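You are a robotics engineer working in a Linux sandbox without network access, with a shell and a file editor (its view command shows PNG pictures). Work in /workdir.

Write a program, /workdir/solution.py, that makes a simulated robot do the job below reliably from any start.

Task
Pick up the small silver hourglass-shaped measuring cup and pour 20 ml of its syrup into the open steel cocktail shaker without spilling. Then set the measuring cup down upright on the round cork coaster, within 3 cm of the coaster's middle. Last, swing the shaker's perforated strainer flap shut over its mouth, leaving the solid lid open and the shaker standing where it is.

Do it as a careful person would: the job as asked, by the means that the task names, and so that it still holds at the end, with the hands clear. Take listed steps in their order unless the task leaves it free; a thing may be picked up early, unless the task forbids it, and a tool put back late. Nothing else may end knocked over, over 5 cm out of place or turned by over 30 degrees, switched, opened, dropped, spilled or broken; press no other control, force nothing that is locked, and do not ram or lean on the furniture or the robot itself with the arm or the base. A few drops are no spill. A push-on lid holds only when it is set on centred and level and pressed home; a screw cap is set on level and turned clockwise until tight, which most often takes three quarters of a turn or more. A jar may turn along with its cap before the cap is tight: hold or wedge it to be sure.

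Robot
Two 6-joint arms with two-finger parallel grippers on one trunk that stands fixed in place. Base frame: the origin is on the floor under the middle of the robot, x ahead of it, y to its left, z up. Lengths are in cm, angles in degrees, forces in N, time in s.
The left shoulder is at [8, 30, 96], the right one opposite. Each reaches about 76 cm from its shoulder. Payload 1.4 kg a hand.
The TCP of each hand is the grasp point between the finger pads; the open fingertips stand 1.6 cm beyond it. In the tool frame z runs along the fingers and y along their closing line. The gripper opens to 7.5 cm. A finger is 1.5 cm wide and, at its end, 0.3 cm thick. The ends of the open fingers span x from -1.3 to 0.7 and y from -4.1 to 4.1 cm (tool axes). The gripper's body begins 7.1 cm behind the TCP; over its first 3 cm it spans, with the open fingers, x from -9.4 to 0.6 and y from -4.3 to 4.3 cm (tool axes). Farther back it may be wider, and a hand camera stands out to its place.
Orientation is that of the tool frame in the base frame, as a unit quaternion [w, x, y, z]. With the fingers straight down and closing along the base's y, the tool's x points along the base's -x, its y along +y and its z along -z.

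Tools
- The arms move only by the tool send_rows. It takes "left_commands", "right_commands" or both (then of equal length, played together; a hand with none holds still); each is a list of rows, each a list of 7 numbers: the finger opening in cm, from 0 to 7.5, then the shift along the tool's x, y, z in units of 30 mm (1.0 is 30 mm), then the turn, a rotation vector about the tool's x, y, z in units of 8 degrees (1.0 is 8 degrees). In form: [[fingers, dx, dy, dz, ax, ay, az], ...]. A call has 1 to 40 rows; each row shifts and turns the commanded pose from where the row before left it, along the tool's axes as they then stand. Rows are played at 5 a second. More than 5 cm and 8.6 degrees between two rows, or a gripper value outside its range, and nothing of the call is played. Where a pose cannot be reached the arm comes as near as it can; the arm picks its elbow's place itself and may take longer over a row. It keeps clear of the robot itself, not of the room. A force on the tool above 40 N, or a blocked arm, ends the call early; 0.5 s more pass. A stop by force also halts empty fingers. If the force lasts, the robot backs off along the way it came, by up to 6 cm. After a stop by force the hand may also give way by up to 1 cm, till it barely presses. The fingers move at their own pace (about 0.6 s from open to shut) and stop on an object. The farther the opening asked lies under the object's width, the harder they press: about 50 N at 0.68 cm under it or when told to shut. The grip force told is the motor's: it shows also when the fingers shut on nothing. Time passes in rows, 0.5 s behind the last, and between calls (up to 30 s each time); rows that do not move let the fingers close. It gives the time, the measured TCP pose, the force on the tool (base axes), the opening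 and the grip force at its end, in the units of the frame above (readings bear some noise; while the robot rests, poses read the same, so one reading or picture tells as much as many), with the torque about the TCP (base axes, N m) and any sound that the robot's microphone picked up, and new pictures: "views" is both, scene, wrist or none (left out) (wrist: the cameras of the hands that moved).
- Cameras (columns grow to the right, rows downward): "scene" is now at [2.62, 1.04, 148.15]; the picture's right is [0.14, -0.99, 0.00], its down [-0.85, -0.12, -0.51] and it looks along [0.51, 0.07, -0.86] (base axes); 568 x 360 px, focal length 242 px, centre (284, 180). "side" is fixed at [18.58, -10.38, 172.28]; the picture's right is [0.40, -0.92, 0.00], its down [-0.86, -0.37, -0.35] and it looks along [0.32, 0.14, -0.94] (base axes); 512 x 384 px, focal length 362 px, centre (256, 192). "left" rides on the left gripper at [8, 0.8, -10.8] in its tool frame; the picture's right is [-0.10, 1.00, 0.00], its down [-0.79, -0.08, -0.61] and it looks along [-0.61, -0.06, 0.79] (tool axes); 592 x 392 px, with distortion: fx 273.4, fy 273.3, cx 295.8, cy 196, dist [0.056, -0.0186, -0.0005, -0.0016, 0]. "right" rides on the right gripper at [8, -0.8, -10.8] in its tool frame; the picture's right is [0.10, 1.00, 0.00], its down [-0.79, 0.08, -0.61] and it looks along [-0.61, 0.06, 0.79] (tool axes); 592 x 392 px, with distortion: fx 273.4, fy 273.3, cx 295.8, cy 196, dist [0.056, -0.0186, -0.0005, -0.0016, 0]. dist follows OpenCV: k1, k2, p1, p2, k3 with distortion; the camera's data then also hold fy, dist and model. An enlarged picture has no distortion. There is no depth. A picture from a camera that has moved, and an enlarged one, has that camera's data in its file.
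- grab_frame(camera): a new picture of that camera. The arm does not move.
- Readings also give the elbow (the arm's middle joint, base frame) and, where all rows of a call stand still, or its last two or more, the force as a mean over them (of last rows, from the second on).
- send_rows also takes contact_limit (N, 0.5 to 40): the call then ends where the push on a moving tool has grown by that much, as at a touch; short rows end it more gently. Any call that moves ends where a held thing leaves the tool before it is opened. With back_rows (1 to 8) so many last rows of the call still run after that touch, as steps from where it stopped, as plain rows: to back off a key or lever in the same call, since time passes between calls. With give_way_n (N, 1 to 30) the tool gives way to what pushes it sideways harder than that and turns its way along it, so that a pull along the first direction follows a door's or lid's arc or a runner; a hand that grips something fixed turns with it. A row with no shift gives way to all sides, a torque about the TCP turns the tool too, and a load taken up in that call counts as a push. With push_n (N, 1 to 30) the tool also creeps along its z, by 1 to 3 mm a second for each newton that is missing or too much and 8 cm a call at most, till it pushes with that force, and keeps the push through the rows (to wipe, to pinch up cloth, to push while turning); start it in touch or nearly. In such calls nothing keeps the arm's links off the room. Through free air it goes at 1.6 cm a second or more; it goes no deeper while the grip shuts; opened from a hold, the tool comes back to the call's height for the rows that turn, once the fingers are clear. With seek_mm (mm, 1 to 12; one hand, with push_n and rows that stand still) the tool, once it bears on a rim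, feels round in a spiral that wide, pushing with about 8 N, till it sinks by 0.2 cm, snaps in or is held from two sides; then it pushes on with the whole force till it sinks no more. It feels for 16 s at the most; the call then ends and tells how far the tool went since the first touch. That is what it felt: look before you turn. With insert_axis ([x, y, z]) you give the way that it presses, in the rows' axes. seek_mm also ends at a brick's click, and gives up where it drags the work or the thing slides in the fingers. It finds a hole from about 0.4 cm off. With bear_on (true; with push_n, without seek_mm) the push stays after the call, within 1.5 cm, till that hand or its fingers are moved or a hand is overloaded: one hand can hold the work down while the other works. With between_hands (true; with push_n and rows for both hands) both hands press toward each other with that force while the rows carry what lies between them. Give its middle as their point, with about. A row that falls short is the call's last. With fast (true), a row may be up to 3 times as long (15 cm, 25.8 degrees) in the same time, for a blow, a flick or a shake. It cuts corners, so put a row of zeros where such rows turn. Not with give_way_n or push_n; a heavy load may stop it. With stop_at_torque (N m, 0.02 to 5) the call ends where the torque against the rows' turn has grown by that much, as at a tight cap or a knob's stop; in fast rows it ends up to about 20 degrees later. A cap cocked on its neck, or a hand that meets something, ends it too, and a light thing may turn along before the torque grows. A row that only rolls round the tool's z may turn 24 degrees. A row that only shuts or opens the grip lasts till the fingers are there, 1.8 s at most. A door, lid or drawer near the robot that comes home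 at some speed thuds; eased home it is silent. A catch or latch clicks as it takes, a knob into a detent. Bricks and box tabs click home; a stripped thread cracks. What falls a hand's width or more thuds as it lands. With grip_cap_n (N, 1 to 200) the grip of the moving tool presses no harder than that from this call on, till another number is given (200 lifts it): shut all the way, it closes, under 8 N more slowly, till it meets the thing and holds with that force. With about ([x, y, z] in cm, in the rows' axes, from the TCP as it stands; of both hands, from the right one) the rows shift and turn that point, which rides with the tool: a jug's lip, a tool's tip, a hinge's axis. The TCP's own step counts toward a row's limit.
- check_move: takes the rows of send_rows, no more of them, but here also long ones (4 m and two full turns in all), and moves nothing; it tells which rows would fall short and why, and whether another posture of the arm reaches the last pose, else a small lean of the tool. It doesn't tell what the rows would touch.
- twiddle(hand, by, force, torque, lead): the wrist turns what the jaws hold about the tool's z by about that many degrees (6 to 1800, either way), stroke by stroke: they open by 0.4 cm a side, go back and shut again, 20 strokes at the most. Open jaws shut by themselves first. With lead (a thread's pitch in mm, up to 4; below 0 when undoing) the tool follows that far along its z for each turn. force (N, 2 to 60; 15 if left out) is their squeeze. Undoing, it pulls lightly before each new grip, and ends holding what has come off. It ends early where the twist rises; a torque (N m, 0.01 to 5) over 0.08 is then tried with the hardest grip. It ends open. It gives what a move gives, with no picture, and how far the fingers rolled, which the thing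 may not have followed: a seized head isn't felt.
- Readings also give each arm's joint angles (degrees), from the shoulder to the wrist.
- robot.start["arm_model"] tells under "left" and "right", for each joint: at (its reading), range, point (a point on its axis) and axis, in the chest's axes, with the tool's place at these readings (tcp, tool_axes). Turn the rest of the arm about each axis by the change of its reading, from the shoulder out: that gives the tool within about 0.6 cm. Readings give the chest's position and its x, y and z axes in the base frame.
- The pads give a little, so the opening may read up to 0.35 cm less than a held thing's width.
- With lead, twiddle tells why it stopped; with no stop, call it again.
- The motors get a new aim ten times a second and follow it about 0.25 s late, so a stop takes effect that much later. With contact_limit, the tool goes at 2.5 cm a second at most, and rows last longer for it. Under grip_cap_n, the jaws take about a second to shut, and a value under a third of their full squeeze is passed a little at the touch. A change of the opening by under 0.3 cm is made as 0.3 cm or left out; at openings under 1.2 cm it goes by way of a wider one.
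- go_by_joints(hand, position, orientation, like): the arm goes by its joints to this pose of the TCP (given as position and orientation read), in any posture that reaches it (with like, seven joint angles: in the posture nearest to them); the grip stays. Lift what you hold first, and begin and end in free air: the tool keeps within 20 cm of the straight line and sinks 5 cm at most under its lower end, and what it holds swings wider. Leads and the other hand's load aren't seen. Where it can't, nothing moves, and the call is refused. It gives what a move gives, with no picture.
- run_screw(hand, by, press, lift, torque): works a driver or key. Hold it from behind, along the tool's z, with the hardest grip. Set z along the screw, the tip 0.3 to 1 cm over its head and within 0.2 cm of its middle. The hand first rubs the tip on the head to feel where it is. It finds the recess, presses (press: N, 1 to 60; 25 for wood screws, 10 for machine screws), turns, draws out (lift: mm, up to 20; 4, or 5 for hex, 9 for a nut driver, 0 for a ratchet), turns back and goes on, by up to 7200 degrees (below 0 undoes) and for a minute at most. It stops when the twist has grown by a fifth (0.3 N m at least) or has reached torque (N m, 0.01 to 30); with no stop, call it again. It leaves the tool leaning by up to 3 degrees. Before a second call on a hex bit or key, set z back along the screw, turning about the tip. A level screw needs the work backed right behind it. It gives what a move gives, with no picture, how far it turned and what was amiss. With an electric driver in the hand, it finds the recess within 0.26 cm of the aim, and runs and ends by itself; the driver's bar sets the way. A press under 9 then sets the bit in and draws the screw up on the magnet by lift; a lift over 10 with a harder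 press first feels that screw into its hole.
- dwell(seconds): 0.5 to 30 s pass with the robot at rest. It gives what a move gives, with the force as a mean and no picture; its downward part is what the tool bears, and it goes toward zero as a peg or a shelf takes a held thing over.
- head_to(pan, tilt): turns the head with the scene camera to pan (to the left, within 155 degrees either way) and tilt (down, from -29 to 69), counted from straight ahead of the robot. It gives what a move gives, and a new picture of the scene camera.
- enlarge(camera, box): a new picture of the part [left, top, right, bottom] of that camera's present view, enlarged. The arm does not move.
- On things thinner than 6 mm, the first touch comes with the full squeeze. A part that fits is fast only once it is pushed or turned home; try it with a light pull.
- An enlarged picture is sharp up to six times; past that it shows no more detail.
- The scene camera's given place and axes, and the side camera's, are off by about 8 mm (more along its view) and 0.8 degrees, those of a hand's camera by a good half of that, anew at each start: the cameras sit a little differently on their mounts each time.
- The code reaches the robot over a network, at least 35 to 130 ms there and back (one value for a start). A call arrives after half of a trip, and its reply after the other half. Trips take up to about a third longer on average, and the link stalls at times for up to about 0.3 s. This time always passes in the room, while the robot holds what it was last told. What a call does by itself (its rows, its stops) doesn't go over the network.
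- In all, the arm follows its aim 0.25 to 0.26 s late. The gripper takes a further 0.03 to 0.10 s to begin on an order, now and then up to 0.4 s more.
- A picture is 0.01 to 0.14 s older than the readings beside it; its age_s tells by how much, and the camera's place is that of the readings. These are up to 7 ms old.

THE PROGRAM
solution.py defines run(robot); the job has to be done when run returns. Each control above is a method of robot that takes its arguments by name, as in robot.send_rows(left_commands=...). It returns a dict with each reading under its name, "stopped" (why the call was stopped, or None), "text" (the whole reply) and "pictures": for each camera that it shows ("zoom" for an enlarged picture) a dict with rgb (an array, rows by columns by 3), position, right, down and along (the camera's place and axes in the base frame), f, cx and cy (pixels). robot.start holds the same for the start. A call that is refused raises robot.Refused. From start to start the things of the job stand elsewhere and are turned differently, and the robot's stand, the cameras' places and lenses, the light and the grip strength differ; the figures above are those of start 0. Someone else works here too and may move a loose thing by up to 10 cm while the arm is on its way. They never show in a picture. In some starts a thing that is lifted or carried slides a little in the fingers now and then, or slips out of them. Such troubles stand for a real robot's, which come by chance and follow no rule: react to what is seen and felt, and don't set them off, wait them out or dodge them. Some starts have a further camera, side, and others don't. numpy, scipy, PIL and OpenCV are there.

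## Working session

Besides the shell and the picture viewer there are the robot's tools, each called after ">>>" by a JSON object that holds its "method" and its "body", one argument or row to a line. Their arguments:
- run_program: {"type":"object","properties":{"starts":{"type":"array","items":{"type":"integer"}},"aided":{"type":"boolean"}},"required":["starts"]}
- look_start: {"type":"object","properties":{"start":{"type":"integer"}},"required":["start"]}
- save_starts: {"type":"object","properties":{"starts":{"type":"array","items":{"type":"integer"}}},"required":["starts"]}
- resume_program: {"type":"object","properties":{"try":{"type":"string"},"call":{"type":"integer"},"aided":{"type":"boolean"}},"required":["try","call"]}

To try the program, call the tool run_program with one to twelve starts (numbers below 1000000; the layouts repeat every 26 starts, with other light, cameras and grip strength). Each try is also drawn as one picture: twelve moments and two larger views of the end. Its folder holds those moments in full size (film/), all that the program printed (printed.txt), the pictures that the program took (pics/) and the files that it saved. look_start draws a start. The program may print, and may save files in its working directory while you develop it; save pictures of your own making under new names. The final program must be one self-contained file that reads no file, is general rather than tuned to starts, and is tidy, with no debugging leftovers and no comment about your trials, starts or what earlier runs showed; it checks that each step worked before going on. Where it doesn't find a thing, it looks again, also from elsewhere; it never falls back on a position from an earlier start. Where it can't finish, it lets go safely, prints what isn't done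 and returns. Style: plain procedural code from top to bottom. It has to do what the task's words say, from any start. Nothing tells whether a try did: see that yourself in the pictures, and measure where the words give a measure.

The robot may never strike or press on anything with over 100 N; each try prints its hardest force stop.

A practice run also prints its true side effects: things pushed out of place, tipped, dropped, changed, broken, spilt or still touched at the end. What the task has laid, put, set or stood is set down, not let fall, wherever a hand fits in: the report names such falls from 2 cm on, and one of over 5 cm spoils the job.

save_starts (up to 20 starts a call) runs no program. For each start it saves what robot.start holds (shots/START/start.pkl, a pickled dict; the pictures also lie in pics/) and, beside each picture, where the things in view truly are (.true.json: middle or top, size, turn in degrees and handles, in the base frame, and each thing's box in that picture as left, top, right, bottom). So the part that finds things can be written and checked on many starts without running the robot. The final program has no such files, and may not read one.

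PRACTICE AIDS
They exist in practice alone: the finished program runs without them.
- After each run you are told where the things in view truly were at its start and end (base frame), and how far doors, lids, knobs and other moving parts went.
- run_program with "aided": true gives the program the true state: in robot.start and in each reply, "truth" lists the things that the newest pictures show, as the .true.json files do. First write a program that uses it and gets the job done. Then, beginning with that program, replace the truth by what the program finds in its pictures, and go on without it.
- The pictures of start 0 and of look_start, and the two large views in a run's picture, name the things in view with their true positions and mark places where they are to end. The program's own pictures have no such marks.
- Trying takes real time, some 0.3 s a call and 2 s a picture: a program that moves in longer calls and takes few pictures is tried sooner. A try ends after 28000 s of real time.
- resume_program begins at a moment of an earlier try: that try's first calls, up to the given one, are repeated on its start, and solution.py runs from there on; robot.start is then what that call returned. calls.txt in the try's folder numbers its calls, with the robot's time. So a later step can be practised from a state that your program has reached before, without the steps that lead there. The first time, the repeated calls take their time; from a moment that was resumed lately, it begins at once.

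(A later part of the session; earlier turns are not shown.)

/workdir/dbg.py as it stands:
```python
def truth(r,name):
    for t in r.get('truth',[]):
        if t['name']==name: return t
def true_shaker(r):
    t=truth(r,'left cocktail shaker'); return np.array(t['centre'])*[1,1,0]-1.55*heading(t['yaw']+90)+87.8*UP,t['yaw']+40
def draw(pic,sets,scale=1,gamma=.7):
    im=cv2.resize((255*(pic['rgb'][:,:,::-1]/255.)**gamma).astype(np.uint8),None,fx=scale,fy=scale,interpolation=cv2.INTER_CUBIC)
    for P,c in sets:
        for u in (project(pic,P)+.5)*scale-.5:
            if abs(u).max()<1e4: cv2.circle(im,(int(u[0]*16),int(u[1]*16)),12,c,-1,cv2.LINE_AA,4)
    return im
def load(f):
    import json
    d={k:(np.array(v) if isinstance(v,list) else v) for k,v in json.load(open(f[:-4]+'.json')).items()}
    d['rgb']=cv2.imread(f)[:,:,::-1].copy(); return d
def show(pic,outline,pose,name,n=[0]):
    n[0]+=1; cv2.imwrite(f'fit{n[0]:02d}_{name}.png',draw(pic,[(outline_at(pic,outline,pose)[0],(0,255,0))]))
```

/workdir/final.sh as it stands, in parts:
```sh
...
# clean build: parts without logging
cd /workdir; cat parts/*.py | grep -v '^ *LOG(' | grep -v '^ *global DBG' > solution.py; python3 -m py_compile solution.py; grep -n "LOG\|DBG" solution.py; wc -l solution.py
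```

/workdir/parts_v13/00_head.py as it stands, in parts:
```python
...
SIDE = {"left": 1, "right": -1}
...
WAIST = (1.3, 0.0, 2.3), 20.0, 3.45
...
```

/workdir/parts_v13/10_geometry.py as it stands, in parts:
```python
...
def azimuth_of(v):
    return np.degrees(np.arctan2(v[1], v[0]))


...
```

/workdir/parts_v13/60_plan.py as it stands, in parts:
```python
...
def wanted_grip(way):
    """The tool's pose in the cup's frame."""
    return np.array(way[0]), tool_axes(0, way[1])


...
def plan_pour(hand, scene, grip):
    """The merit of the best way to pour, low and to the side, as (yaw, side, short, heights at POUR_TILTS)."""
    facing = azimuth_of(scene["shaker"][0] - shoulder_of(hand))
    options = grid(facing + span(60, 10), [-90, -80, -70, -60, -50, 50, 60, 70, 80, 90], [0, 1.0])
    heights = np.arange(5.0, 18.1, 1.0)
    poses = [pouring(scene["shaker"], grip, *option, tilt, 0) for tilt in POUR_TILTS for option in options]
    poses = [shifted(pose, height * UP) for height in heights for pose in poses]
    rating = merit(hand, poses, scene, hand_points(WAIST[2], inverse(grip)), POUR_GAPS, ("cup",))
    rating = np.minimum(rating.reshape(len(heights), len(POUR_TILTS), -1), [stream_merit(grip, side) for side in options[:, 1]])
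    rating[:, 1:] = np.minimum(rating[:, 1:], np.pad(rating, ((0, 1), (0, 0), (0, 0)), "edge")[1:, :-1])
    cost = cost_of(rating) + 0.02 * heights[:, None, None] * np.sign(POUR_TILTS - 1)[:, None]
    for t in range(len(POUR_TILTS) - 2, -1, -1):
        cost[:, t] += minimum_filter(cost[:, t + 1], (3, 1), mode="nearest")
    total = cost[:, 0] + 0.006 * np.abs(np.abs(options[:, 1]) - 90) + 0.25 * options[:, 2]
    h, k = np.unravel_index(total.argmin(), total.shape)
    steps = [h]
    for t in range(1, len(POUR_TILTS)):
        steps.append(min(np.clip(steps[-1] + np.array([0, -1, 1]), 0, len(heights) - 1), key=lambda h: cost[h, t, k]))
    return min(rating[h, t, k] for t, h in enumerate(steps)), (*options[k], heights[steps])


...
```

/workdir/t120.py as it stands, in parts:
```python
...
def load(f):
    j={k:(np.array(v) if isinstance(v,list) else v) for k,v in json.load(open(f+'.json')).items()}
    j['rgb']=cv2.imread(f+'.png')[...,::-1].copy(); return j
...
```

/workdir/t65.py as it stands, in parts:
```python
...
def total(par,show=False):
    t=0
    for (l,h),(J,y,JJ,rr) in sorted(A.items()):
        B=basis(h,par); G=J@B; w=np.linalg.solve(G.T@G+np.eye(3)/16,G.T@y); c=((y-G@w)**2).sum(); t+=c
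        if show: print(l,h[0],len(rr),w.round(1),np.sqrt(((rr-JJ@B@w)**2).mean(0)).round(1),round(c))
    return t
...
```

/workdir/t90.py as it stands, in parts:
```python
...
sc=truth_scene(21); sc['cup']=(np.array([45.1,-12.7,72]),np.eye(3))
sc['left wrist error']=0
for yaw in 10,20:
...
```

```bash
cd /workdir && cat parts/00_head.py parts/50_survey.py; ls runs/062_start865787 runs/062_start865787/film; cat replay.py
```

```text
"""Pour 20 ml from the measuring cup into the shaker, set the cup on the coaster, shut the strainer flap.

Lengths are in cm and angles in degrees. Poses are pairs (position, axes).
"""
from functools import partial

import cv2
import numpy as np
from scipy.ndimage import grey_erosion, map_coordinates, minimum_filter
from scipy.spatial.transform import Rotation

FORWARD, LEFT, UP = np.eye(3)
ORIGIN = np.zeros(3), np.eye(3)
SIDE = {"left": 1, "right": -1}
OTHER = {"left": "right", "right": "left"}
DOSE = 20.0

# The measuring cup: outer radius over height.
CUP_Z = [0.0, 3.35, 3.55, 8.8]
CUP_R = [1.86, 0.885, 0.885, 2.17]
CUP_HEIGHT = CUP_Z[-1]
# Two ways to hold it: the TCP in the cup's frame, the fingers' pitch and their opening on it. By the rim it can be taken
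# anywhere. Round the waist it is held more safely, but the hand's camera then has to hang past the worktop's edge.
RIM = (0.4, 0.0, 4.1), 37.0, 4.05
WAIST = (1.3, 0.0, 2.3), 20.0, 3.45
GRIP_FORCE = 45
LOST_WIDTH = 1.2
# The hand's way from a standing cup, as (back, up); the yaws that it may have there; the heights at which it may carry.
STAND_OFF = (0, 2.5), (4.5, 3.0), (9.0, 5.0)
YAWS = np.arange(-120, 121, 10)
LIFTS = np.arange(2.2, 28, 5)
HOVER = 1.8
CARRY_STEPS = np.array(list(np.ndindex(3, 3, 3, 3))) - 1
CARRY_EFFORT = 0.15 * np.linalg.norm(CARRY_STEPS * [1, 1, 1, 0.5], axis=1)
# The syrup in ml at levels in the cup, and how much of it the cup keeps at tilts.
LEVELS = [3.7, 4.5, 5.0, 5.5, 6.0, 6.5, 7.0, 7.5, 8.0, 8.5]
VOLUMES = [0.0, 2.3, 4.2, 6.6, 9.5, 12.9, 16.8, 21.4, 26.6, 32.5]
KEPT = [0.0, 1.7, 5.2, 10.3, 17.2]
KEPT_TILTS = [84, 76, 69, 60, 45]
# The tilts at which a pour is planned, and the least and the wanted clearance in it.
POUR_TILTS = np.array([0.0, 18, 30, 42, 54, 66, 78])
POUR_GAPS = 1.0, 3.0

# The shaker. Azimuths count from the strainer's hinge.
SHAKER_RADIUS = 3.4
SHAKER_HEIGHT = 15.8
HINGE_RADIUS = 4.2
HANDLE_AZIMUTH = 50.0
LID_AZIMUTH = 100.0
FLAP_OPEN = 102.0
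# A flap's radius, its disc's and its tab's offset from the hinge, the tab's half width and where it begins.
STRAINER_SHAPE = 3.14, -0.24, 0.18, 0.8, 8.0
LID_SHAPE = 3.45, 0.17, 0.45, 1.03, 7.6
# The handle's blocks: outer radius, half width, lower and upper end.
HANDLE_BLOCKS = (6.55, 2.0, -SHAKER_HEIGHT, -6.05), (6.05, 1.65, -6.05, -1.1)
# Where a fingertip may push the strainer: the distance from the hinge, the offset along it, and a cost for the risk of missing.
PUSH_SPOTS = np.array([(4.2, 0, 0), (5.8, 0, 0.02), (4.4, -1.6, 0.03), (4.4, 1.6, 0.03), (7.2, 0, 0.08),
                       (8.3, 0, 0.15), (8.6, -0.35, 0.3), (8.6, 0.35, 0.3)])

COASTER_RADIUS = 5.0
COASTER_HEIGHT = 0.6
TOP_HALF = (27.0, 23.0)
TOP_HEIGHT = 72.0
# For each thing: its origin's height over the top, the height and radius of a ball round it, and the least quality of a fit.
THINGS = {"shaker": (SHAKER_HEIGHT, -3.0, 14.5, 0.4), "coaster": (COASTER_HEIGHT, 0.0, 7.5, 0.55),
          "cup": (0.0, 4.4, 7.0, 0.5), "glass": (0.0, 3.0, 6.5, 0.53)}
CLOSE_QUALITY = {"shaker": 0.27, "cup": 0.42}
LOOK_ALIKE = {"cup": "glass", "glass": "cup"}
MOVED = 2.0

# The arms.
UPPER_ARM = 26.4
FOREARM = 25.23
LINK = 7.38
FOREARM_SLANT = 13.7
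WRIST_TO_TCP = np.array([4.34, 0.0, 16.7])
# The arm counts as a chain of balls. One of them is the wrist's motor, which stands out along the wrist's axis.
ARM_RADIUS = 4.5
WRIST_MOTOR = 6.2
# The errors of the joints' readings go together so that they turn the tool but hardly shift it. These are the left arm's,
# for each degree by which its parked tool is turned about x, y and z.
ERROR_PATTERN = np.array([(-0.46, -0.25, 0.24, -0.49, -0.9, -0.19), (0.03, 0.5, -0.81, 1.24, -0.35, 0.14),
                          (-0.15, -0.36, 0.44, -0.67, -0.27, -1.19)])
FINGER_EDGES = [
    (0.84, -3.97, 0.78, 0.82, -4.37, -1.37), (0.85, -4.44, -1.67, 0.86, -6.0, -5.42),
    (0.93, -5.88, -6.37, 0.91, -4.28, -6.35), (0.75, -3.66, 0.27, 0.84, -3.99, -5.72),
    (-1.99, -3.87, 0.23, -5.23, -3.93, -4.24), (0.56, -6.01, -6.41, -1.24, -6.02, -6.4),
    (0.11, -2.99, -7.17, 0.1, -0.29, -7.15), (0.85, 3.95, 0.78, 0.81, 4.38, -1.37),
    (0.83, 4.47, -1.65, 0.8, 6.04, -5.4), (0.81, 0.78, -6.51, 0.81, 4.07, -6.49),
    (0.77, 3.64, 0.27, 0.84, 3.99, -5.72), (-2.19, 3.83, 0.12, -4.31, 3.91, -2.86)]


class Trouble(Exception):
    """A step has not worked."""


# ---------------------------------------------------------------- looking


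def standing(scene):
    return [name for name in THINGS if name in scene]


def ball(centre, radius):
    return centre + radius * unit(grid([-1.0, 0, 1], [-1.0, 0, 1], [-1.0, 1]))


def round_about(name, place, more=0.0):
    middle, radius = THINGS[name][1:3]
    return ball(place + middle * UP, radius + more)


def enlarged(robot, camera, view, points):
    """An enlarged picture of the part of a camera's view that holds the points."""
    size, u = size_of(view), project(view, points)
    low, high = np.clip(u.min(0), 0, size), np.clip(u.max(0), 0, size)
    half = size / 2 * np.clip(((high - low) / size).max(), 1 / 6, 1)
    middle = np.clip((low + high) / 2, half, size - half)
    box = [int(round(v)) for v in (*(middle - half), *(middle + half))]
    return dict(robot.enlarge(camera=camera, box=box)["pictures"]["zoom"])


def turn_head(robot, direction):
    tilt = np.clip(angle_between(direction, UP) - 90, -25, 68)
    return dict(robot.head_to(pan=float(azimuth_of(direction)), tilt=float(tilt))["pictures"]["scene"])


def head_picture(robot, scene, points):
    """An enlarged picture of the head's camera, with its offset from the hands' readings allowed for."""
    pic = enlarged(robot, "scene", scene["view"], points - scene["offset"])
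    return moved_camera(pic, (scene["offset"], np.eye(3)))


def hand_picture(robot, arm, points):
    """An enlarged picture of a hand's camera, with its seat allowed for."""
    seated = compose(arm["pose"], arm["seat"])
    pic = enlarged(robot, arm["hand"], moved_camera(arm["view"], seated), points)
    return moved_camera(pic, compose(seated, inverse(arm["read"])))


def masked(pic, pose, parts):
    """A picture with the pixels marked that these parts of a hand and its load cover."""
    mask = np.zeros(pic["rgb"].shape[:2], np.uint8)
    for points in parts:
        pixels = np.clip(project(pic, placed(pose, points)), -9e3, 9e3)
        cv2.fillConvexPoly(mask, cv2.convexHull(np.int32(pixels)), 1)
    return dict(pic, mask=cv2.dilate(mask, np.ones((7, 7), np.uint8)))


def in_the_way(arm):
    """The parts of a hand and its load that show in its camera; the gripper's body comes first."""
    load = [] if arm["cup"] is None else [cup_points(arm["cup"], heights) for heights in (CUP_Z[:2], CUP_Z[2:])]
    return [body_points()[:42], *np.split(finger_points(arm["width"]), 2), *load]


def cork_pixels(pic):
    rgb = cv2.GaussianBlur(pic["rgb"].astype(np.float32), (0, 0), 1.2) + 20
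    yellow = (np.minimum(rgb[..., 0], rgb[..., 1]) - rgb[..., 2]) / rgb.sum(2)
    return np.uint8(yellow - np.median(yellow) > 0.052)


def fit_cork(pic, place):
    """The coaster's middle near a place, from its colour in a close view, and how well the colour matches its shape."""
    steps, pixels, fits = span(12, 0.15), cork_pixels(pic), []
    plane = grid(steps, steps, [0.0]).reshape(len(steps), len(steps), 3)
    disc = np.float32(np.linalg.norm(plane, axis=2) < COASTER_RADIUS)
    for rise in span(0.9, 0.1):
        points = place + plane + rise * UP
        shown = in_view(pic, points)
        cork = shown & (sample(pixels, project(pic, points)) > 0)
        both, expected = (cv2.filter2D(np.float32(a), -1, disc, borderType=cv2.BORDER_CONSTANT) for a in (cork, shown))
        match = both / (expected + cork.sum() - both + 60) - 0.01 * rise ** 2
        fits.append((points.reshape(-1, 3)[match.argmax()], match.max()))
    return best_fit(fits)


def cork_patches(pic):
    """Where a coaster would lie, for each patch of cork colour; the largest first."""
    _, _, stats, middles = cv2.connectedComponentsWithStats(cork_pixels(pic))
    rays = [ray_of(pic, middles[k]) for k in np.argsort(-stats[1:, 4])[:3] + 1 if stats[k, 4] > 60]
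    return [pic["position"] + ray * (TOP_HEIGHT + COASTER_HEIGHT - pic["position"][2]) / ray[2] for ray in rays if ray[2] < -0.3]


def locate_top(pic, top):
    """The worktop near a pose. The search goes deep, since the head's camera may put it several cm too high or too low."""
    return locate(pic, top_outline, top, 3, 5, [0.01, 0.01, 3], tries=12)


def fit_top(pic, coaster):
    """The pose of the worktop on which the coaster lies, and the quality of the fit."""
    level, guesses = coaster - COASTER_HEIGHT * UP, []
    places = grid(span(TOP_HALF[0] - 2, 1.5), span(TOP_HALF[1] - 2, 1.5), [0.0])
    for yaw in azimuth_of(coaster) + span(100, 4):
        R = turn(yaw * UP)
        P, T = outline_at(pic, top_outline, (level, R))
        scores = edge_scores(pic, P[::2], T[::2], places @ R.T, 3.5)
        guesses.append((scores.max(), (level + R @ places[scores.argmax()], R)))
    guesses.sort(key=lambda guess: -guess[0])
    return best_fit(locate_top(pic, pose) for _, pose in guesses[:4])


def find_top(robot):
    """Look round for the coaster and the worktop under it, and begin the scene with that."""
    pan, tilt = robot.start["head pan, tilt"]
    for by_pan, by_tilt in (0, 0), (30, 0), (-30, 0), (0, -20), (60, -10), (-60, -10):
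        view = turn_head(robot, tool_axes(pan + by_pan, tilt + by_tilt)[:, 2])
        for place in cork_patches(view):
            top, quality = fit_top(view, place)
            if quality > 0.5:
                facing = turn_head(robot, top[0] * [0.8, 0.8, 1] - view["position"])
                top, quality = locate_top(enlarged(robot, "scene", facing, over_top(top)), top)
                offset = (TOP_HEIGHT - top[0][2]) * UP
                if quality > 0.5:
                    return {"view": facing, "offset": offset, "top": shifted(top, offset), "opening": FLAP_OPEN, "mishaps": []}
    raise Trouble("the worktop with the coaster is nowhere to be seen")


def over_top(top):
    return placed(top, grid([-TOP_HALF[0], TOP_HALF[0]], [-TOP_HALF[1], TOP_HALF[1]], [0, 24]))


def likely_places(pic, scene, name):
    """Where on the worktop a thing may stand, the likeliest first. A known one has not gone far."""
    outline, top = tin_outline if name == "shaker" else outline_of(scene, name), scene["top"]
    shifts = grid(span(4.6, 0.45), span(4.6, 0.45), [0.0]) @ top[1].T
    tiles = placed(top, grid(np.arange(-22.5, 23, 9), np.arange(-18, 19, 9), [THINGS[name][0]]))
    scores = np.hstack([edge_scores(pic, *outline_at(pic, outline, (tile, np.eye(3))), shifts, 1.5) for tile in tiles])
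    places = (tiles[:, None] + shifts).reshape(-1, 3)
    if name in scene:
        scores[np.linalg.norm(places - scene[name][0], axis=1) > 15] = -np.inf
    return places[best_few(scores, places, 3, 2 if name in scene else 4)]


def fit_thing(pic, scene, name, place):
    """The pose of an upright thing near a place on the worktop, and the quality of the fit."""
    outline = outline_of(scene, name)
    if name == "shaker":
        shifts, guesses = grid(span(1.8, 0.2), span(1.8, 0.2), [0.0]), []
        for R in (turn(azimuth * UP) for azimuth in range(0, 360, 12)):
            scores = edge_scores(pic, *outline_at(pic, outline, (place, R)), shifts, 2.0)
            guesses.append((scores.max(), (place + shifts[scores.argmax()], R)))
        guesses.sort(key=lambda guess: -guess[0])
        pose, quality = best_fit(refine(pic, outline, pose, [0.01, 0.01, 8]) for _, pose in guesses[:3])
    else:
        pose, quality = locate(pic, outline, (place, np.eye(3)), 1.5, 2.5, [0.01] * 3)
    height = place[2]
    if name == "cup" and "coaster" in scene and np.linalg.norm(place - scene["coaster"][0]) < COASTER_RADIUS:
        height += COASTER_HEIGHT
    ray = outline_at(pic, outline, pose)[0].mean(0) - pic["position"]
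    return shifted(pose, ray * (height - pose[0][2]) / ray[2]), quality


def survey(take, scene, names):
    """Search the worktop for things, in pictures got by take(points). Those that don't show keep their last place.

    Gives for each thing that shows how far it is from there. A new place takes a clearer fit than the old one.
    """
    def moved(name, pose):
        return np.linalg.norm(pose[0] - scene[name][0]) if name in scene else 0.0

    wide, found = take(over_top(scene["top"])), {}
    for name in names:
        best = None, THINGS[name][3]
        for place in likely_places(wide, scene, name):
            pose, quality = fit_thing(take(round_about(name, place)), scene, name, place)
            LOG("survey", name, pose[0], quality)
            if LOOK_ALIKE.get(name) not in scene or np.linalg.norm(pose[0] - scene[LOOK_ALIKE[name]][0]) > 4:
                best = best_fit([best, (pose, quality - 0.07 * (moved(name, pose) > MOVED))])
            if best[1] > THINGS[name][3] + 0.08:
                break
        if best[0] is not None:
            found[name], scene[name] = moved(name, best[0]), best[0]
    return found


def look_over(robot, scene, names, arm=None):
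    """Survey the worktop with the head's camera, blind to the edges of a hand that is over it."""
    def take(points):
        pic = head_picture(robot, scene, points)
        return pic if arm is None else dict(pic, gradient=gradient(masked(pic, arm["pose"], in_the_way(arm))))

    return survey(take, scene, names)


def calibrate(robot, arm, scene):
    """Find the errors of a parked arm's joint readings, from how the scene lies in its camera."""
    hand, tool = arm["hand"], arm["pose"]
    pic = masked(hand_picture(robot, arm, over_top(scene["top"])), tool, in_the_way(arm))
    P, T = joined([outline_at(pic, outline_of(scene, name), scene[name]) for name in ("top", *standing(scene))])
    picks = np.unique(project(pic, P) // 6 @ [1, 1e5], return_index=True)[1]
    picks = picks[(P[picks] - pic["position"]) @ pic["along"] > 5]
    P, T = P[picks], T[picks]
    twists = grid(*[span(13, 1.5)] * 3)
    R = Rotation.from_rotvec(twists, degrees=True).as_matrix()
    p = tool[0] - R @ tool[0]
    scores = agreement(pic, P, T, p[:, None] + P @ R.transpose(0, 2, 1), 3.5)
    pose, quality = best_fit(refine(pic, lambda eye: (P, T), (p[k], R[k]), [3] * 3, (12, 9, 6, 4, 3, 2, 2))
                             for k in best_few(scores, twists, 3.5, 8))
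    LOG("calibrate2", hand, turn_between(pose[1], np.eye(3)), placed(inverse(pose), tool[0]) - tool[0], quality, pic, lambda eye: (P, T), pose)
    if quality > 0.3:
        aim, side = reading_for(arm, arm["aim"]), SIDE[hand]
        twist = turn_between(pose[1], np.eye(3)) * [side, 1, side]
        arm["joint_errors"] += twist @ ERROR_PATTERN * [side, 1, 1, 1, side, side]
        arm["aim"], arm["pose"] = true_pose(arm, aim), true_pose(arm, arm["read"])
    scene[hand + " wrist error"] = arm["joint_errors"][3]


def shift_scene(scene, by):
    scene.update({key: shifted(scene[key], by) for key in ("top", *standing(scene))}, offset=scene["offset"] + by)


def sight(robot, arm, scene, name, reach):
    """Fit a thing in the hand's camera and bring the scene into line with it. False if it doesn't show there.

    The cup's sides count for little in the search: from close by, the reflections along them look like more sides.
    """
    last, outline, fits = scene[name], outline_of(scene, name), []
    pic = masked(hand_picture(robot, arm, round_about(name, last[0], reach - 1.5)), arm["pose"], in_the_way(arm))
    LOG("prior", last, reach, scene["opening"], arm["pose"], arm["read"])
    sought = partial(cup_outline, side_step=0.7) if name == "cup" else outline
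    slack = [4, 4, 3 if name == "shaker" else 0.01]
    for within in (1.5, reach) if reach > 2 else (reach,):
        leans = grid(*[span(within, 4)] * 2) @ [pic["right"], pic["along"]]
        pose, quality = locate(pic, sought, last, within, within, slack, leans, 6 + len(leans))
        quality = (quality + refine(pic, outline, pose, [0.01] * 3, (2,))[1]) / 2
        fits.append((pose, quality - 0.1 * np.linalg.norm(pose[0] - last[0]) / reach))
    pose, quality = best_fit(fits)
    by = pose[0] - last[0]
    LOG("sight", name, by, quality, pic, outline, pose)
    if quality < CLOSE_QUALITY[name] or np.linalg.norm(by) > 1.3 * reach:
        return False
    shift_scene(scene, by)
    scene[name] = pose
    return True


def should_show(arm, scene, name):
    view = masked(moved_camera(arm["view"], compose(arm["pose"], arm["seat"])), arm["pose"], in_the_way(arm))
    return in_view(view, outline_at(view, outline_of(scene, name), scene[name])[0]).mean() > 0.3


def fit_held_cup(pic, tool, way, last):
    """The cup's pose in the fingers, and the quality of the fit. It may have slid and swung, and now and then leans sideways."""
    def outline(eye):
        P, T = cup_outline(eye)
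        free = (np.abs(P[:, 1]) < way[2] / 2) | (P[:, 2] < CUP_Z[1])
        return P[free], T[free]

    def rating(fit):
        pose, quality = fit
        moved = np.linalg.norm(placed(pose, pivot) - placed(last, pivot)) + angle_between(pose[1][:, 2], last[1][:, 2]) / 10
        return quality * len(outline_at(pic, outline, pose)[0]) ** 0.5 * (1 - 0.15 * np.tanh(moved))

    def guess(swing, lean, shifts):
        pose = turned_about(turned_about(wanted, pivot, swing * across), (8.5 if way == RIM else 6.0) * UP, lean * away)
        scores = edge_scores(pic, *outline_at(pic, outline, pose), shifts, 1.5)
        return shifted(pose, shifts[scores.argmax()]), scores.max()

    wanted, last = compose(tool, inverse(wanted_grip(way))), compose(tool, last)
    pivot, swings = (8.5 * UP, span(16, 2)) if way == RIM else (2 * UP, np.arange(-6, 27, 1.5))
    across = tool[1][:, 1]
    upward = unit(np.cross(placed(wanted, CUP_Z[1] * UP) - pic["position"], across))
    away, fits = np.cross(across, upward), [refine(pic, outline, last, [1.5] * 3, (3, 2, 2, 2))]
    near = grid(np.arange(-1.4, 0.45, 0.06), np.arange(-0.4, 0.7, 0.2), span(0.15, 0.075))
    far = grid(np.arange(-4.0, 0.45, 0.09), np.arange(-0.7, 1.5, 0.7), span(0.2, 0.1))
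    for shifts, leans in (near, [0]), (far, span(10, 2)):
        if shifts is near or max(fits, key=rating)[1] < 0.56:
            guesses = [best_fit(guess(swing, lean, shifts @ [upward, away, across]) for lean in leans)[0] for swing in swings]
            fits += [refine(pic, outline, pose, [1.5] * 3, (3, 2, 2, 2)) for pose in guesses]
    return max(fits, key=rating)


def check_grip(robot, arm):
    """Make sure that the cup is between the fingers, and find how it sits there."""
    if arm["width"] < LOST_WIDTH:
        raise Trouble("the cup has slipped out")
    middle = placed(arm["pose"], placed(arm["cup"], 3.8 * UP))
    pic = masked(hand_picture(robot, arm, ball(middle, 6.5)), arm["pose"], in_the_way(arm)[:1])
    LOG("prior", compose(arm["pose"], arm["cup"]), arm["pose"], arm["width"])
    fit, quality = fit_held_cup(pic, arm["pose"], arm["way"], arm["cup"])
    LOG("grip", compose(inverse(arm["pose"]), fit), quality, pic, cup_outline, fit)
    stirred, arm["held_width"] = abs(arm["width"] - arm["held_width"]) > 0.08, arm["width"]
    if quality > CLOSE_QUALITY["cup"]:
        arm["cup"] = compose(inverse(arm["pose"]), fit)
    elif stirred:
        raise Trouble("the cup has shifted in the fingers and doesn't show")


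runs/062_start865787:
calls.txt
film
film.png
pics
printed.txt
solution.py

runs/062_start865787/film:
00_0s.png
01_22s.png
02_40s.png
03_65s.png
04_88s.png
05_125s.png
06_149s.png
07_191s.png
08_239s.png
09_298s.png
10_355s.png
11_419s.png
"""python3 replay.py RUNDIR START [last pic]: feed a try's recorded pictures to the current parts"""
import glob,json,pickle,sys,os
PARTS=os.environ.get('PARTS','parts')
exec(''.join(open(f).read() for f in sorted(glob.glob(PARTS+'/*.py'))))
exec(open('dbg.py').read())
np.set_printoptions(precision=2,suppress=True,linewidth=170)
run_dir,start=sys.argv[1:3]; last=int(sys.argv[3]) if len(sys.argv)>3 else 999
queue=[f for f in sorted(glob.glob(run_dir+'/pics/*.json')) if '/000_' not in f and 'true' not in f]
cur=[0]; KEEP=[]
def nxt():
    f=queue.pop(0); cur[0]=int(f.split('/')[-1][:3])
    if cur[0]>last: pickle.dump(KEEP,open('/tmp/keep.pkl','wb')); sys.exit()
    j={k:(np.array(v) if isinstance(v,list) else v) for k,v in json.load(open(f)).items()}
    j['rgb']=cv2.imread(glob.glob(f[:-5]+'.*g')[0])[...,::-1].copy(); return j
def LOG(kind,*a):
    if kind in('rows','prior','survey','level','stream','route'): return
    a=list(a)
    if len(a)>=3 and isinstance(a[-3],dict):
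        pic,outline,pose=a[-3:]; a=a[:-3]+['lean',np.degrees(pose[1][:2,2]),pose[0]]
        cv2.imwrite(f'v/r{cur[0]:03d}.jpg',draw(pic,[(outline_at(pic,outline,pose)[0],(0,255,0))]))
    f=lambda x: f'{x:.2f}' if isinstance(x,(float,np.floating)) else (f'{x[0]}' if isinstance(x,tuple) else str(x))
    print(cur[0],kind,*map(f,a),flush=True)
class R:
    Refused=KeyError
    start=pickle.load(open(f'shots/{start}/start.pkl','rb'))
    def __init__(s): s.p={h:read_pose(s.start,h) for h in SIDE}; s.w={h:7.5 for h in SIDE}
    def head_to(s,**k): return {'pictures':{'scene':nxt()}}
    def enlarge(s,**k): return {'pictures':{'zoom':nxt()}}
    def send_rows(s,**k):
        h=[h for h in SIDE if h+'_commands' in k][0]
        s.p[h]=reading_for(ARMS[h],GOAL[0]); s.w[h]=max(k[h+'_commands'][-1][0],3.5)
        x,y,z,w=Rotation.from_matrix(s.p[h][1]).as_quat()
        return {h+'_position':s.p[h][0],h+'_orientation':[w,x,y,z],h+'_gripper_width':s.w[h],h+'_joint angles':[0]*7,h+'_contact_force':[0]*3,'text':'','stopped':None}
ARMS={};GOAL=[0]
_play=play
def play(robot,arm,poses,**o):
    ARMS[arm['hand']]=arm
    for i in range(0,len(poses),40): GOAL[0]=poses[i:i+40][-1]; _play(robot,arm,poses[i:i+40],**o)
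def hand_picture(robot,arm,points):
    pic=nxt(); v=arm['view']; A=lambda c: np.array([c['right'],c['down'],c['along']]).T
    Rr=Rotation.from_matrix(A(pic)@A(v).T).as_matrix(); arm['read']=pic['position']-Rr@v['position'],Rr
    was=arm['pose']; arm['pose']=true_pose(arm,arm['read'])
    if np.linalg.norm(was[0]-arm['pose'][0])>0.6: print('   recorded pose differs by',arm['pose'][0]-was[0])
    return moved_camera(pic,compose(compose(arm['pose'],arm['seat']),inverse(arm['read'])))
_sight=sight
def sight(robot,arm,scene,name,reach):
    if name=='shaker':
        f=queue[0]; pic=masked(hand_picture(robot,arm,None),arm['pose'],in_the_way(arm)); queue.insert(0,f)
        KEEP.append((cur[0],pic,dict(scene),dict(arm),reach))
    ok=_sight(robot,arm,scene,name,reach); print('   ->',ok); return ok
def press_down(robot,arm,height,behind=0):
    play(robot,arm,[(np.r_[arm['aim'][0][:2],height],arm['aim'][1])])
run(R())
```

View /workdir/runs/062_start865787/film.png

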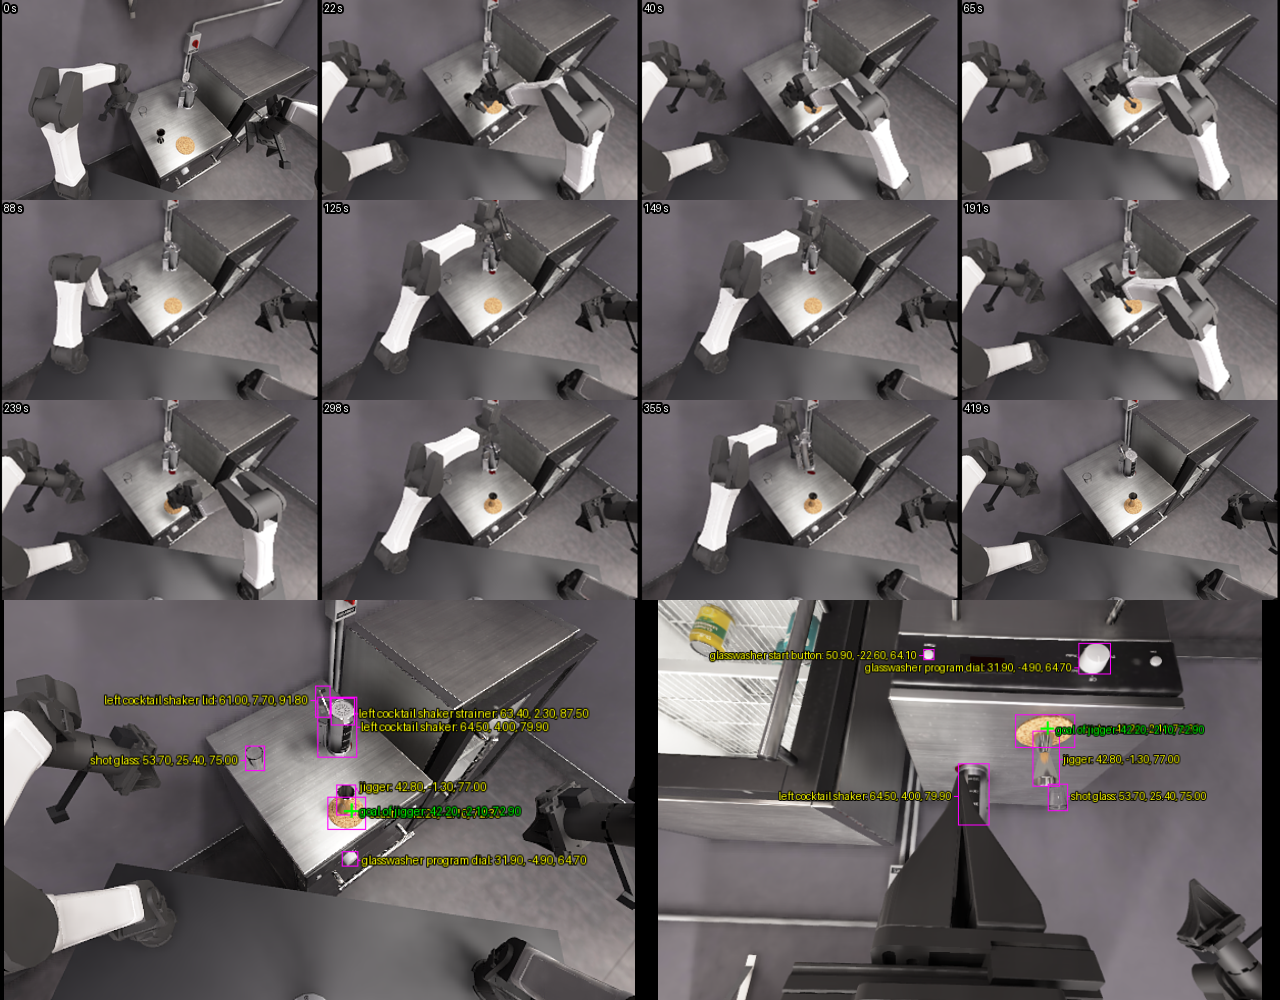

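```bash
cd /workdir && export OMP_NUM_THREADS=1 && (time python3 replay.py runs/062_start865787 865787 266) 2>&1 | grep -v "^ *->" | cut -c1-220 | awk 'NR<60 || /push|opening|sight shaker/' | head -100
```

```text
13 calibrate2 left [-0.52 -3.39  0.77] [0.2  2.23 0.87] 0.71 lean [ 3.39 -0.55] [-6.37 -0.91  0.77]
14 calibrate2 right [-2.25 -3.1   3.88] [0.16 0.65 0.08] 0.62 lean [ 3.02 -2.35] [-2.75  5.2   3.08]
22 content 24.93 {}
22 edge 0.97 [44.25 20.33 72.  ] -50
22 carry right 0.42 3 2.20 70 70
33 sight cup [-0.68 -0.95  0.34] 0.69 lean [ 0.93 -1.83] [40.8  11.42 72.34]
37 sight cup [ 0.13  0.28 -0.  ] 0.63 lean [ 1.12 -1.17] [40.93 11.71 72.34]
39 sight cup [-0.15 -0.26  0.01] 0.61 lean [ 2.03 -0.21] [40.78 11.45 72.35]
49 grip [ 3.44 -0.05  1.95] 0.69 lean [2.01 0.27] [40.79 11.07 74.32]
53 grip [ 3.47 -0.06  1.93] 0.67 lean [ 1.   -0.43] [43.69 14.38 74.6 ]
55 grip [3.56 0.02 1.74] 0.73 lean [2.22 0.63] [43.56 19.14 74.69]
78 waist left 0.61 -50
86 sight cup [ 0.22 -1.16 -0.39] 0.70 lean [-0.14  0.51] [44.21 18.62 71.95]
88 sight cup [ 0.33 -0.08  0.18] 0.61 lean [-0.77  0.7 ] [44.54 18.54 72.13]
91 sight cup [-0.    0.35  0.07] 0.59 lean [-0.78 -1.2 ] [44.54 18.89 72.21]
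98 grip [ 2.64  0.04 -0.59] 0.73 lean [-0.71 -1.34] [44.35 19.06 74.14]
101 grip [ 2.63  0.07 -0.59] 0.77 lean [ 1.12 -1.39] [54.88 -6.24 85.48]
108 sight shaker [0.59 0.23 0.39] 0.62 lean [-2.68 -0.08] [70.24  0.9  88.4 ]
108 pour 0.33 [-14.37  80.     1.    18.    17.    16.    16.    15.    14.    13.  ]
111 grip [ 2.57  0.1  -0.5 ] 0.77 lean [-2.45 -0.06] [66.15  0.26 97.89]
113 grip [ 2.52  0.11 -0.42] 0.75 lean [ 6.2  14.79] [66.34 -2.35 97.29]
116 sight shaker [ 0.11  0.35 -0.13] 0.21 lean [-1.17 -1.2 ] [70.35  1.25 88.27]
117 sight shaker [ 0.09  0.33 -0.14] 0.21 lean [-1.01 -1.07] [70.32  1.23 88.26]
117 holds [0.63 0.37 0.71 0.93 0.97 0.6 ]
117 tilt 18.00 18.00 [ 0. -0.  0.]
   recorded pose differs by [-0.21  0.01 -0.59]
121 grip [ 2.6   0.1  -0.57] 0.73 lean [13.76 32.75] [65.62 -4.82 98.28]
125 sight shaker [ 0.45  0.09 -0.16] 0.40 lean [-1.11 -0.32] [70.68  0.99 88.24]
125 tilt 40 40.00 [ 0. -0.  0.]
129 grip [ 2.55  0.1  -0.51] 0.71 lean [20.01 45.46] [ 65.53  -6.74 100.14]
132 sight shaker [ 0.49  0.13 -0.14] 0.52 lean [-0.98  0.03] [71.17  1.12 88.11]
132 tilt 61.54 61.54 [ 0. -0.  0.]
136 grip [ 2.57  0.1  -0.54] 0.75 lean [21.21 48.26] [ 65.93  -6.77 100.69]
139 sight shaker [-0.38 -0.23  0.1 ] 0.46 lean [-0.85 -0.02] [70.79  0.89 88.21]
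139 tilt 68.04 68.04 [ 0. -0.  0.]
139 tilt 69.54 69.54 [ 0. -0.  0.]
145 grip [ 2.56  0.1  -0.55] 0.76 lean [21.36 48.85] [ 65.7   -6.86 100.13]
145 tilt 69.54 69.56
145 edge 1.84 [45.24 18.72 72.41] -50
150 grip [ 2.58  0.14 -0.54] 0.77 lean [-0.05 -1.74] [45.06 18.4  79.36]
180 content 4.61 {'full': np.float64(24.930576095572476), 'aim': np.float64(4.9305760955724764)}
Poured 20.3 ml of 24.9 ml.
180 carry right 1.07 6 2.20 50 50
   recorded pose differs by [ 0.5  -0.14  0.73]
189 sight cup [-1.89  0.81  0.11] 0.60 lean [ 1.01 -1.92] [45.26 19.35 72.52]
193 sight cup [0.02 0.08 0.03] 0.64 lean [ 0.82 -2.14] [45.29 19.43 72.55]
196 sight cup [-0.06 -0.    0.03] 0.63 lean [ 2.28 -1.01] [45.22 19.43 72.58]
202 grip [3.52 0.05 1.88] 0.71 lean [3.93 0.65] [45.12 19.14 74.7 ]
205 grip [3.55 0.04 1.84] 0.71 lean [3.59 0.14] [43.11 14.86 75.23]
209 grip [3.53 0.04 1.87] 0.74 lean [ 2.98 -0.09] [43.18  9.7  75.2 ]
211 grip [3.52 0.03 1.87] 0.69 lean [ 2.96 -0.73] [42.96  4.69 74.56]
218 grip [3.53 0.04 1.86] 0.65 lean [ 2.81 -0.82] [42.78 -0.25 74.81]
221 grip [3.5  0.03 1.9 ] 0.65 lean [ 2.68 -0.84] [41.27 -1.48 75.38]
225 cork [ 0.6  0.  -0.7] 0.93 lean [0. 0.] [41.91 -1.47 72.48]
247 opening 101.00 0.48 lean [-0.33 -0.03] [69.64  1.76 87.48]
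   recorded pose differs by [-0.11  0.26  0.81]
256 sight shaker [ 0.91 -1.    0.21] 0.62 lean [-0.54 -1.2 ] [70.3   0.77 87.88]
256 push left 4.09 0.00 [0.81 0.81 0.9  0.71 0.21 0.42 0.3  0.3  0.37 0.39 0.41 0.37 0.37] ['7325', '7325', '8325', '9325', 'a315', 'a225', 'a225', 'a225', 'a225', '9235', '9235']
262 sight shaker [-0.01  0.11 -0.05] 0.22 lean [-1.49  0.31] [70.3   0.89 87.84]
263 sight shaker [-0.14  0.08  0.02] 0.21 lean [-1.51  1.08] [70.16  0.85 87.9 ]
```

```bash
cd /workdir && cat mont.py | head -30; ls runs/062_start865787/pics | grep -v json | sed -n '105,150p' | tr '\n' ' '; echo; ls runs/062_start865787/pics | grep -v json | sed -n '240,330p' | tr '\n' ' '; sed -n '250,330p' runs/062_start865787/calls.txt | cut -c1-150
```

```text
import sys,cv2,numpy as np
def mont(files,out,cols=2,scale=1.0):
    ims=[cv2.imread(f) if isinstance(f,str) else f for f in files]
    h=max(i.shape[0] for i in ims); w=max(i.shape[1] for i in ims)
    rows=(len(ims)+cols-1)//cols
    M=np.zeros((rows*h,cols*w,3),np.uint8)
    for k,i in enumerate(ims):
        M[k//cols*h:k//cols*h+i.shape[0],k%cols*w:k%cols*w+i.shape[1]]=i
    if scale!=1: M=cv2.resize(M,None,fx=scale,fy=scale,interpolation=cv2.INTER_AREA if scale<1 else cv2.INTER_CUBIC)
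    cv2.imwrite(out,M)
if __name__=='__main__':
    mont(sys.argv[4:],sys.argv[1],int(sys.argv[2]),float(sys.argv[3]))
205_zoom.png 209_zoom.png 211_zoom.png 212_zoom.png 213_zoom.png 214_zoom.png 215_zoom.png 216_zoom.png 218_zoom.png 221_zoom.png 225_zoom.png 241_zoom.png 242_zoom.png 243_zoom.png 244_zoom.png 245_zoom.png 247_zoom.png 250_zoom.png 251_zoom.png 252_zoom.png 254_zoom.png 255_zoom.png 256_zoom.png 260_zoom.png 261_zoom.png 262_zoom.png 263_zoom.png 326_zoom.png 327_zoom.png 328_zoom.png 329_zoom.png 330_zoom.png 331_zoom.png 335_zoom.png 336_zoom.png 337_zoom.png 338_zoom.png 339_zoom.png 340_zoom.png 343_zoom.png 344_zoom.png 345_zoom.png 368_zoom.png 369_zoom.png 370_zoom.png 371_zoom.png 
250 304.0 s send_rows
251 305.0 s send_rows
252 305.9 s send_rows
253 306.9 s send_rows
254 307.9 s send_rows
255 309.4 s send_rows
256 310.4 s send_rows
257 311.3 s send_rows
258 312.3 s send_rows
259 313.2 s send_rows
260 315.0 s send_rows
261 316.1 s send_rows
262 317.3 s send_rows
263 318.2 s send_rows
264 320.4 s send_rows
265 321.6 s send_rows
266 322.7 s send_rows
267 323.9 s send_rows
268 324.8 s send_rows
269 326.4 s send_rows
270 327.6 s send_rows
271 328.7 s send_rows
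272 329.8 s send_rows
273 330.7 s send_rows
274 332.9 s send_rows
275 333.8 s send_rows
276 334.8 s send_rows
277 335.8 s send_rows
278 336.9 s send_rows
279 338.5 s send_rows
280 339.8 s send_rows
281 340.8 s send_rows
282 341.8 s send_rows
283 342.7 s send_rows
284 343.7 s send_rows
285 344.6 s send_rows
286 345.6 s send_rows
287 346.5 s send_rows
288 355.1 s send_rows
289 356.9 s send_rows
290 361.4 s send_rows
291 361.4 s enlarge
292 361.5 s enlarge
293 362.0 s enlarge
294 362.3 s enlarge
295 362.5 s enlarge
296 362.6 s enlarge
297 369.5 s send_rows
298 374.5 s send_rows
299 374.5 s enlarge
300 374.6 s enlarge
301 375.1 s enlarge
302 375.4 s enlarge
303 375.6 s enlarge
304 375.7 s enlarge
305 385.7 s send_rows
306 386.6 s send_rows
307 386.7 s enlarge
308 386.8 s enlarge
309 387.3 s enlarge
310 390.4 s send_rows
311 391.5 s send_rows
312 393.3 s send_rows
313 394.7 s send_rows
314 395.6 s send_rows
315 397.4 s send_rows
316 398.9 s send_rows
317 400.3 s send_rows
318 401.2 s send_rows
319 402.6 s send_rows
320 403.5 s send_rows
321 404.5 s send_rows
322 405.4 s send_rows
323 406.4 s send_rows
324 407.4 s send_rows
325 408.3 s send_rows
326 409.2 s send_rows
327 410.2 s send_rows
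328 413.4 s send_rows
329 418.6 s send_rows
330 418.7 s enlarge
```

```bash
cd /workdir && python3 mont.py v/m1.jpg 3 0.75 v/r108.jpg v/r116.jpg v/r125.jpg v/r132.jpg v/r139.jpg v/r256.jpg v/r262.jpg runs/062_start865787/pics/326_zoom.png runs/062_start865787/pics/327_zoom.png
```

```text
(no output)
```

View /workdir/v/m1.jpg

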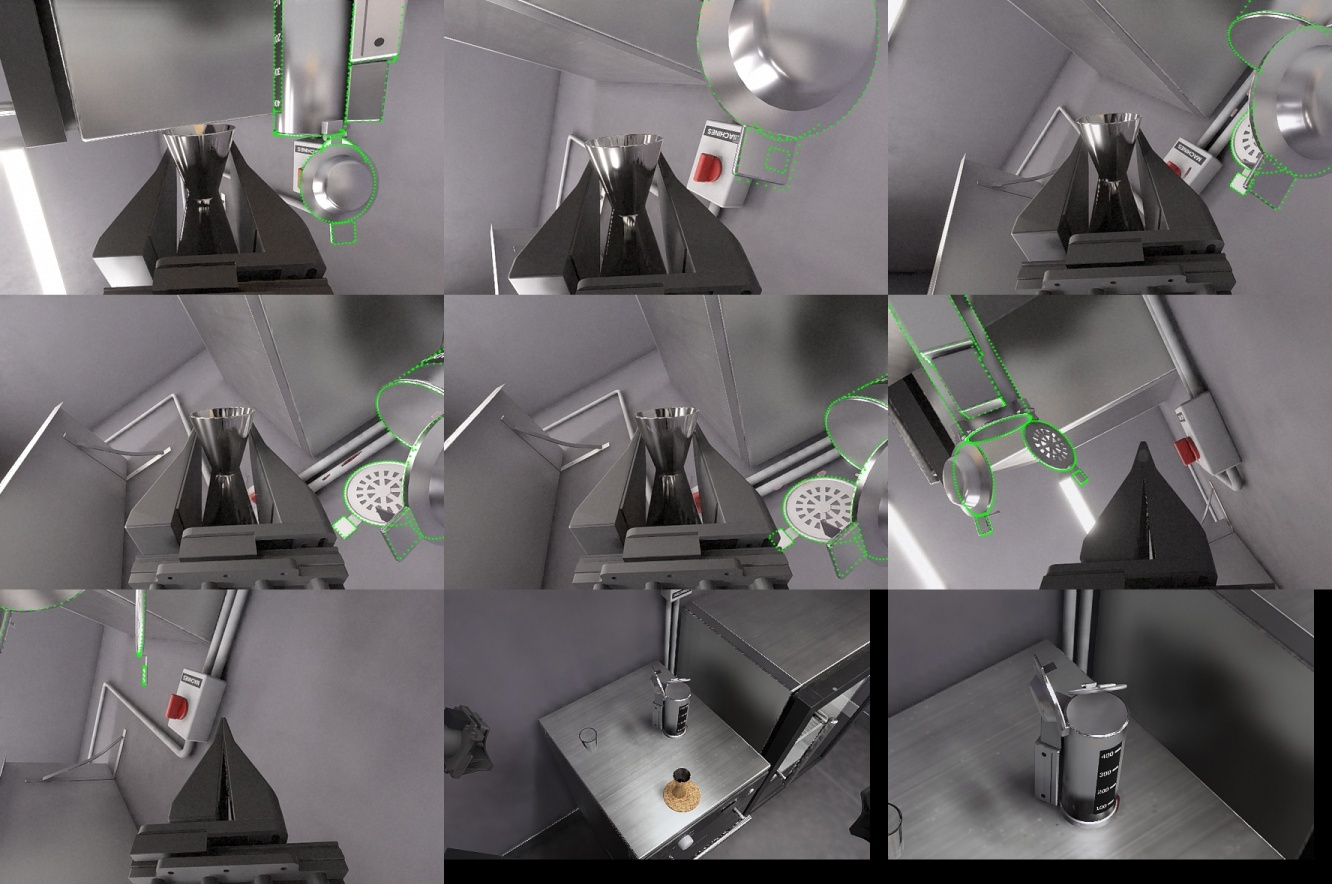

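```bash
cd /workdir && export OMP_NUM_THREADS=1 && cat > t130.py <<'EOF'
import glob,pickle,sys
exec(''.join(open(f).read() for f in sorted(glob.glob('parts/*.py'))))
def LOG(*a): pass
np.set_printoptions(precision=2,suppress=True,linewidth=170)
K=pickle.load(open('/tmp/keep.pkl','rb'))
n,pic,scene,arm,reach=K[0]
print(n,scene['shaker'][0],azimuth_of(scene['shaker'][1][:,0]),scene['left wrist error'],scene['right wrist error'])
src=open('parts/60_plan.py').read()
for w in 0.25,0.6,1.5,9:
    exec(src.replace('0.25 * options[:, 2]',f'{w} * options[:, 2]').replace("(*options[k], heights[steps])","(*options[k], heights[steps], total.min())"))
    for hand in SIDE:
        print(w,hand,plan_pour(hand,scene,wanted_grip(WAIST)))
EOF
python3 t130.py; python3 - <<'EOF'
import cv2
a=cv2.imread('/workdir/runs/062_start865787/film/10_355s.png'); print(a.shape)
ims=[]
for f in '05_125s','09_298s','10_355s','11_419s':
    a=cv2.imread(f'/workdir/runs/062_start865787/film/{f}.png'); h,w=a.shape[:2]
    ims.append(cv2.resize(a[0:int(h*.5),int(w*.38):int(w*.68)],None,fx=3,fy=3,interpolation=cv2.INTER_CUBIC))
import numpy as np
cv2.imwrite('/workdir/v/m2.jpg',np.vstack([np.hstack(ims[:2]),np.hstack(ims[2:])]))
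EOF
```

```text
108 [69.65  0.67 88.01] 59.8985860419137 -4.462173994680804 -2.340495676547879
0.25 left (np.float64(0.4021255932684952), (np.float64(-24.740095235491125), np.float64(90.0), np.float64(0.0), array([18., 17., 16., 16., 16., 15., 14.]), np.float64(2.2712596962966387)))
0.25 right (np.float64(0.582203639570162), (np.float64(45.72833878953332), np.float64(80.0), np.float64(1.0), array([13., 12., 11., 10., 10., 11., 12.]), np.float64(1.7084168725687783)))
0.6 left (np.float64(0.4021255932684952), (np.float64(-24.740095235491125), np.float64(90.0), np.float64(0.0), array([18., 17., 16., 16., 16., 15., 14.]), np.float64(2.2712596962966387)))
0.6 right (np.float64(0.4312603161476599), (np.float64(35.72833878953332), np.float64(90.0), np.float64(0.0), array([14., 13., 12., 11., 10., 11., 12.]), np.float64(1.8265408790278186)))
1.5 left (np.float64(0.4021255932684952), (np.float64(-24.740095235491125), np.float64(90.0), np.float64(0.0), array([18., 17., 16., 16., 16., 15., 14.]), np.float64(2.2712596962966387)))
1.5 right (np.float64(0.4312603161476599), (np.float64(35.72833878953332), np.float64(90.0), np.float64(0.0), array([14., 13., 12., 11., 10., 11., 12.]), np.float64(1.8265408790278186)))
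9 left (np.float64(0.4021255932684952), (np.float64(-24.740095235491125), np.float64(90.0), np.float64(0.0), array([18., 17., 16., 16., 16., 15., 14.]), np.float64(2.2712596962966387)))
9 right (np.float64(0.4312603161476599), (np.float64(35.72833878953332), np.float64(90.0), np.float64(0.0), array([14., 13., 12., 11., 10., 11., 12.]), np.float64(1.8265408790278186)))
(400, 640, 3)
```

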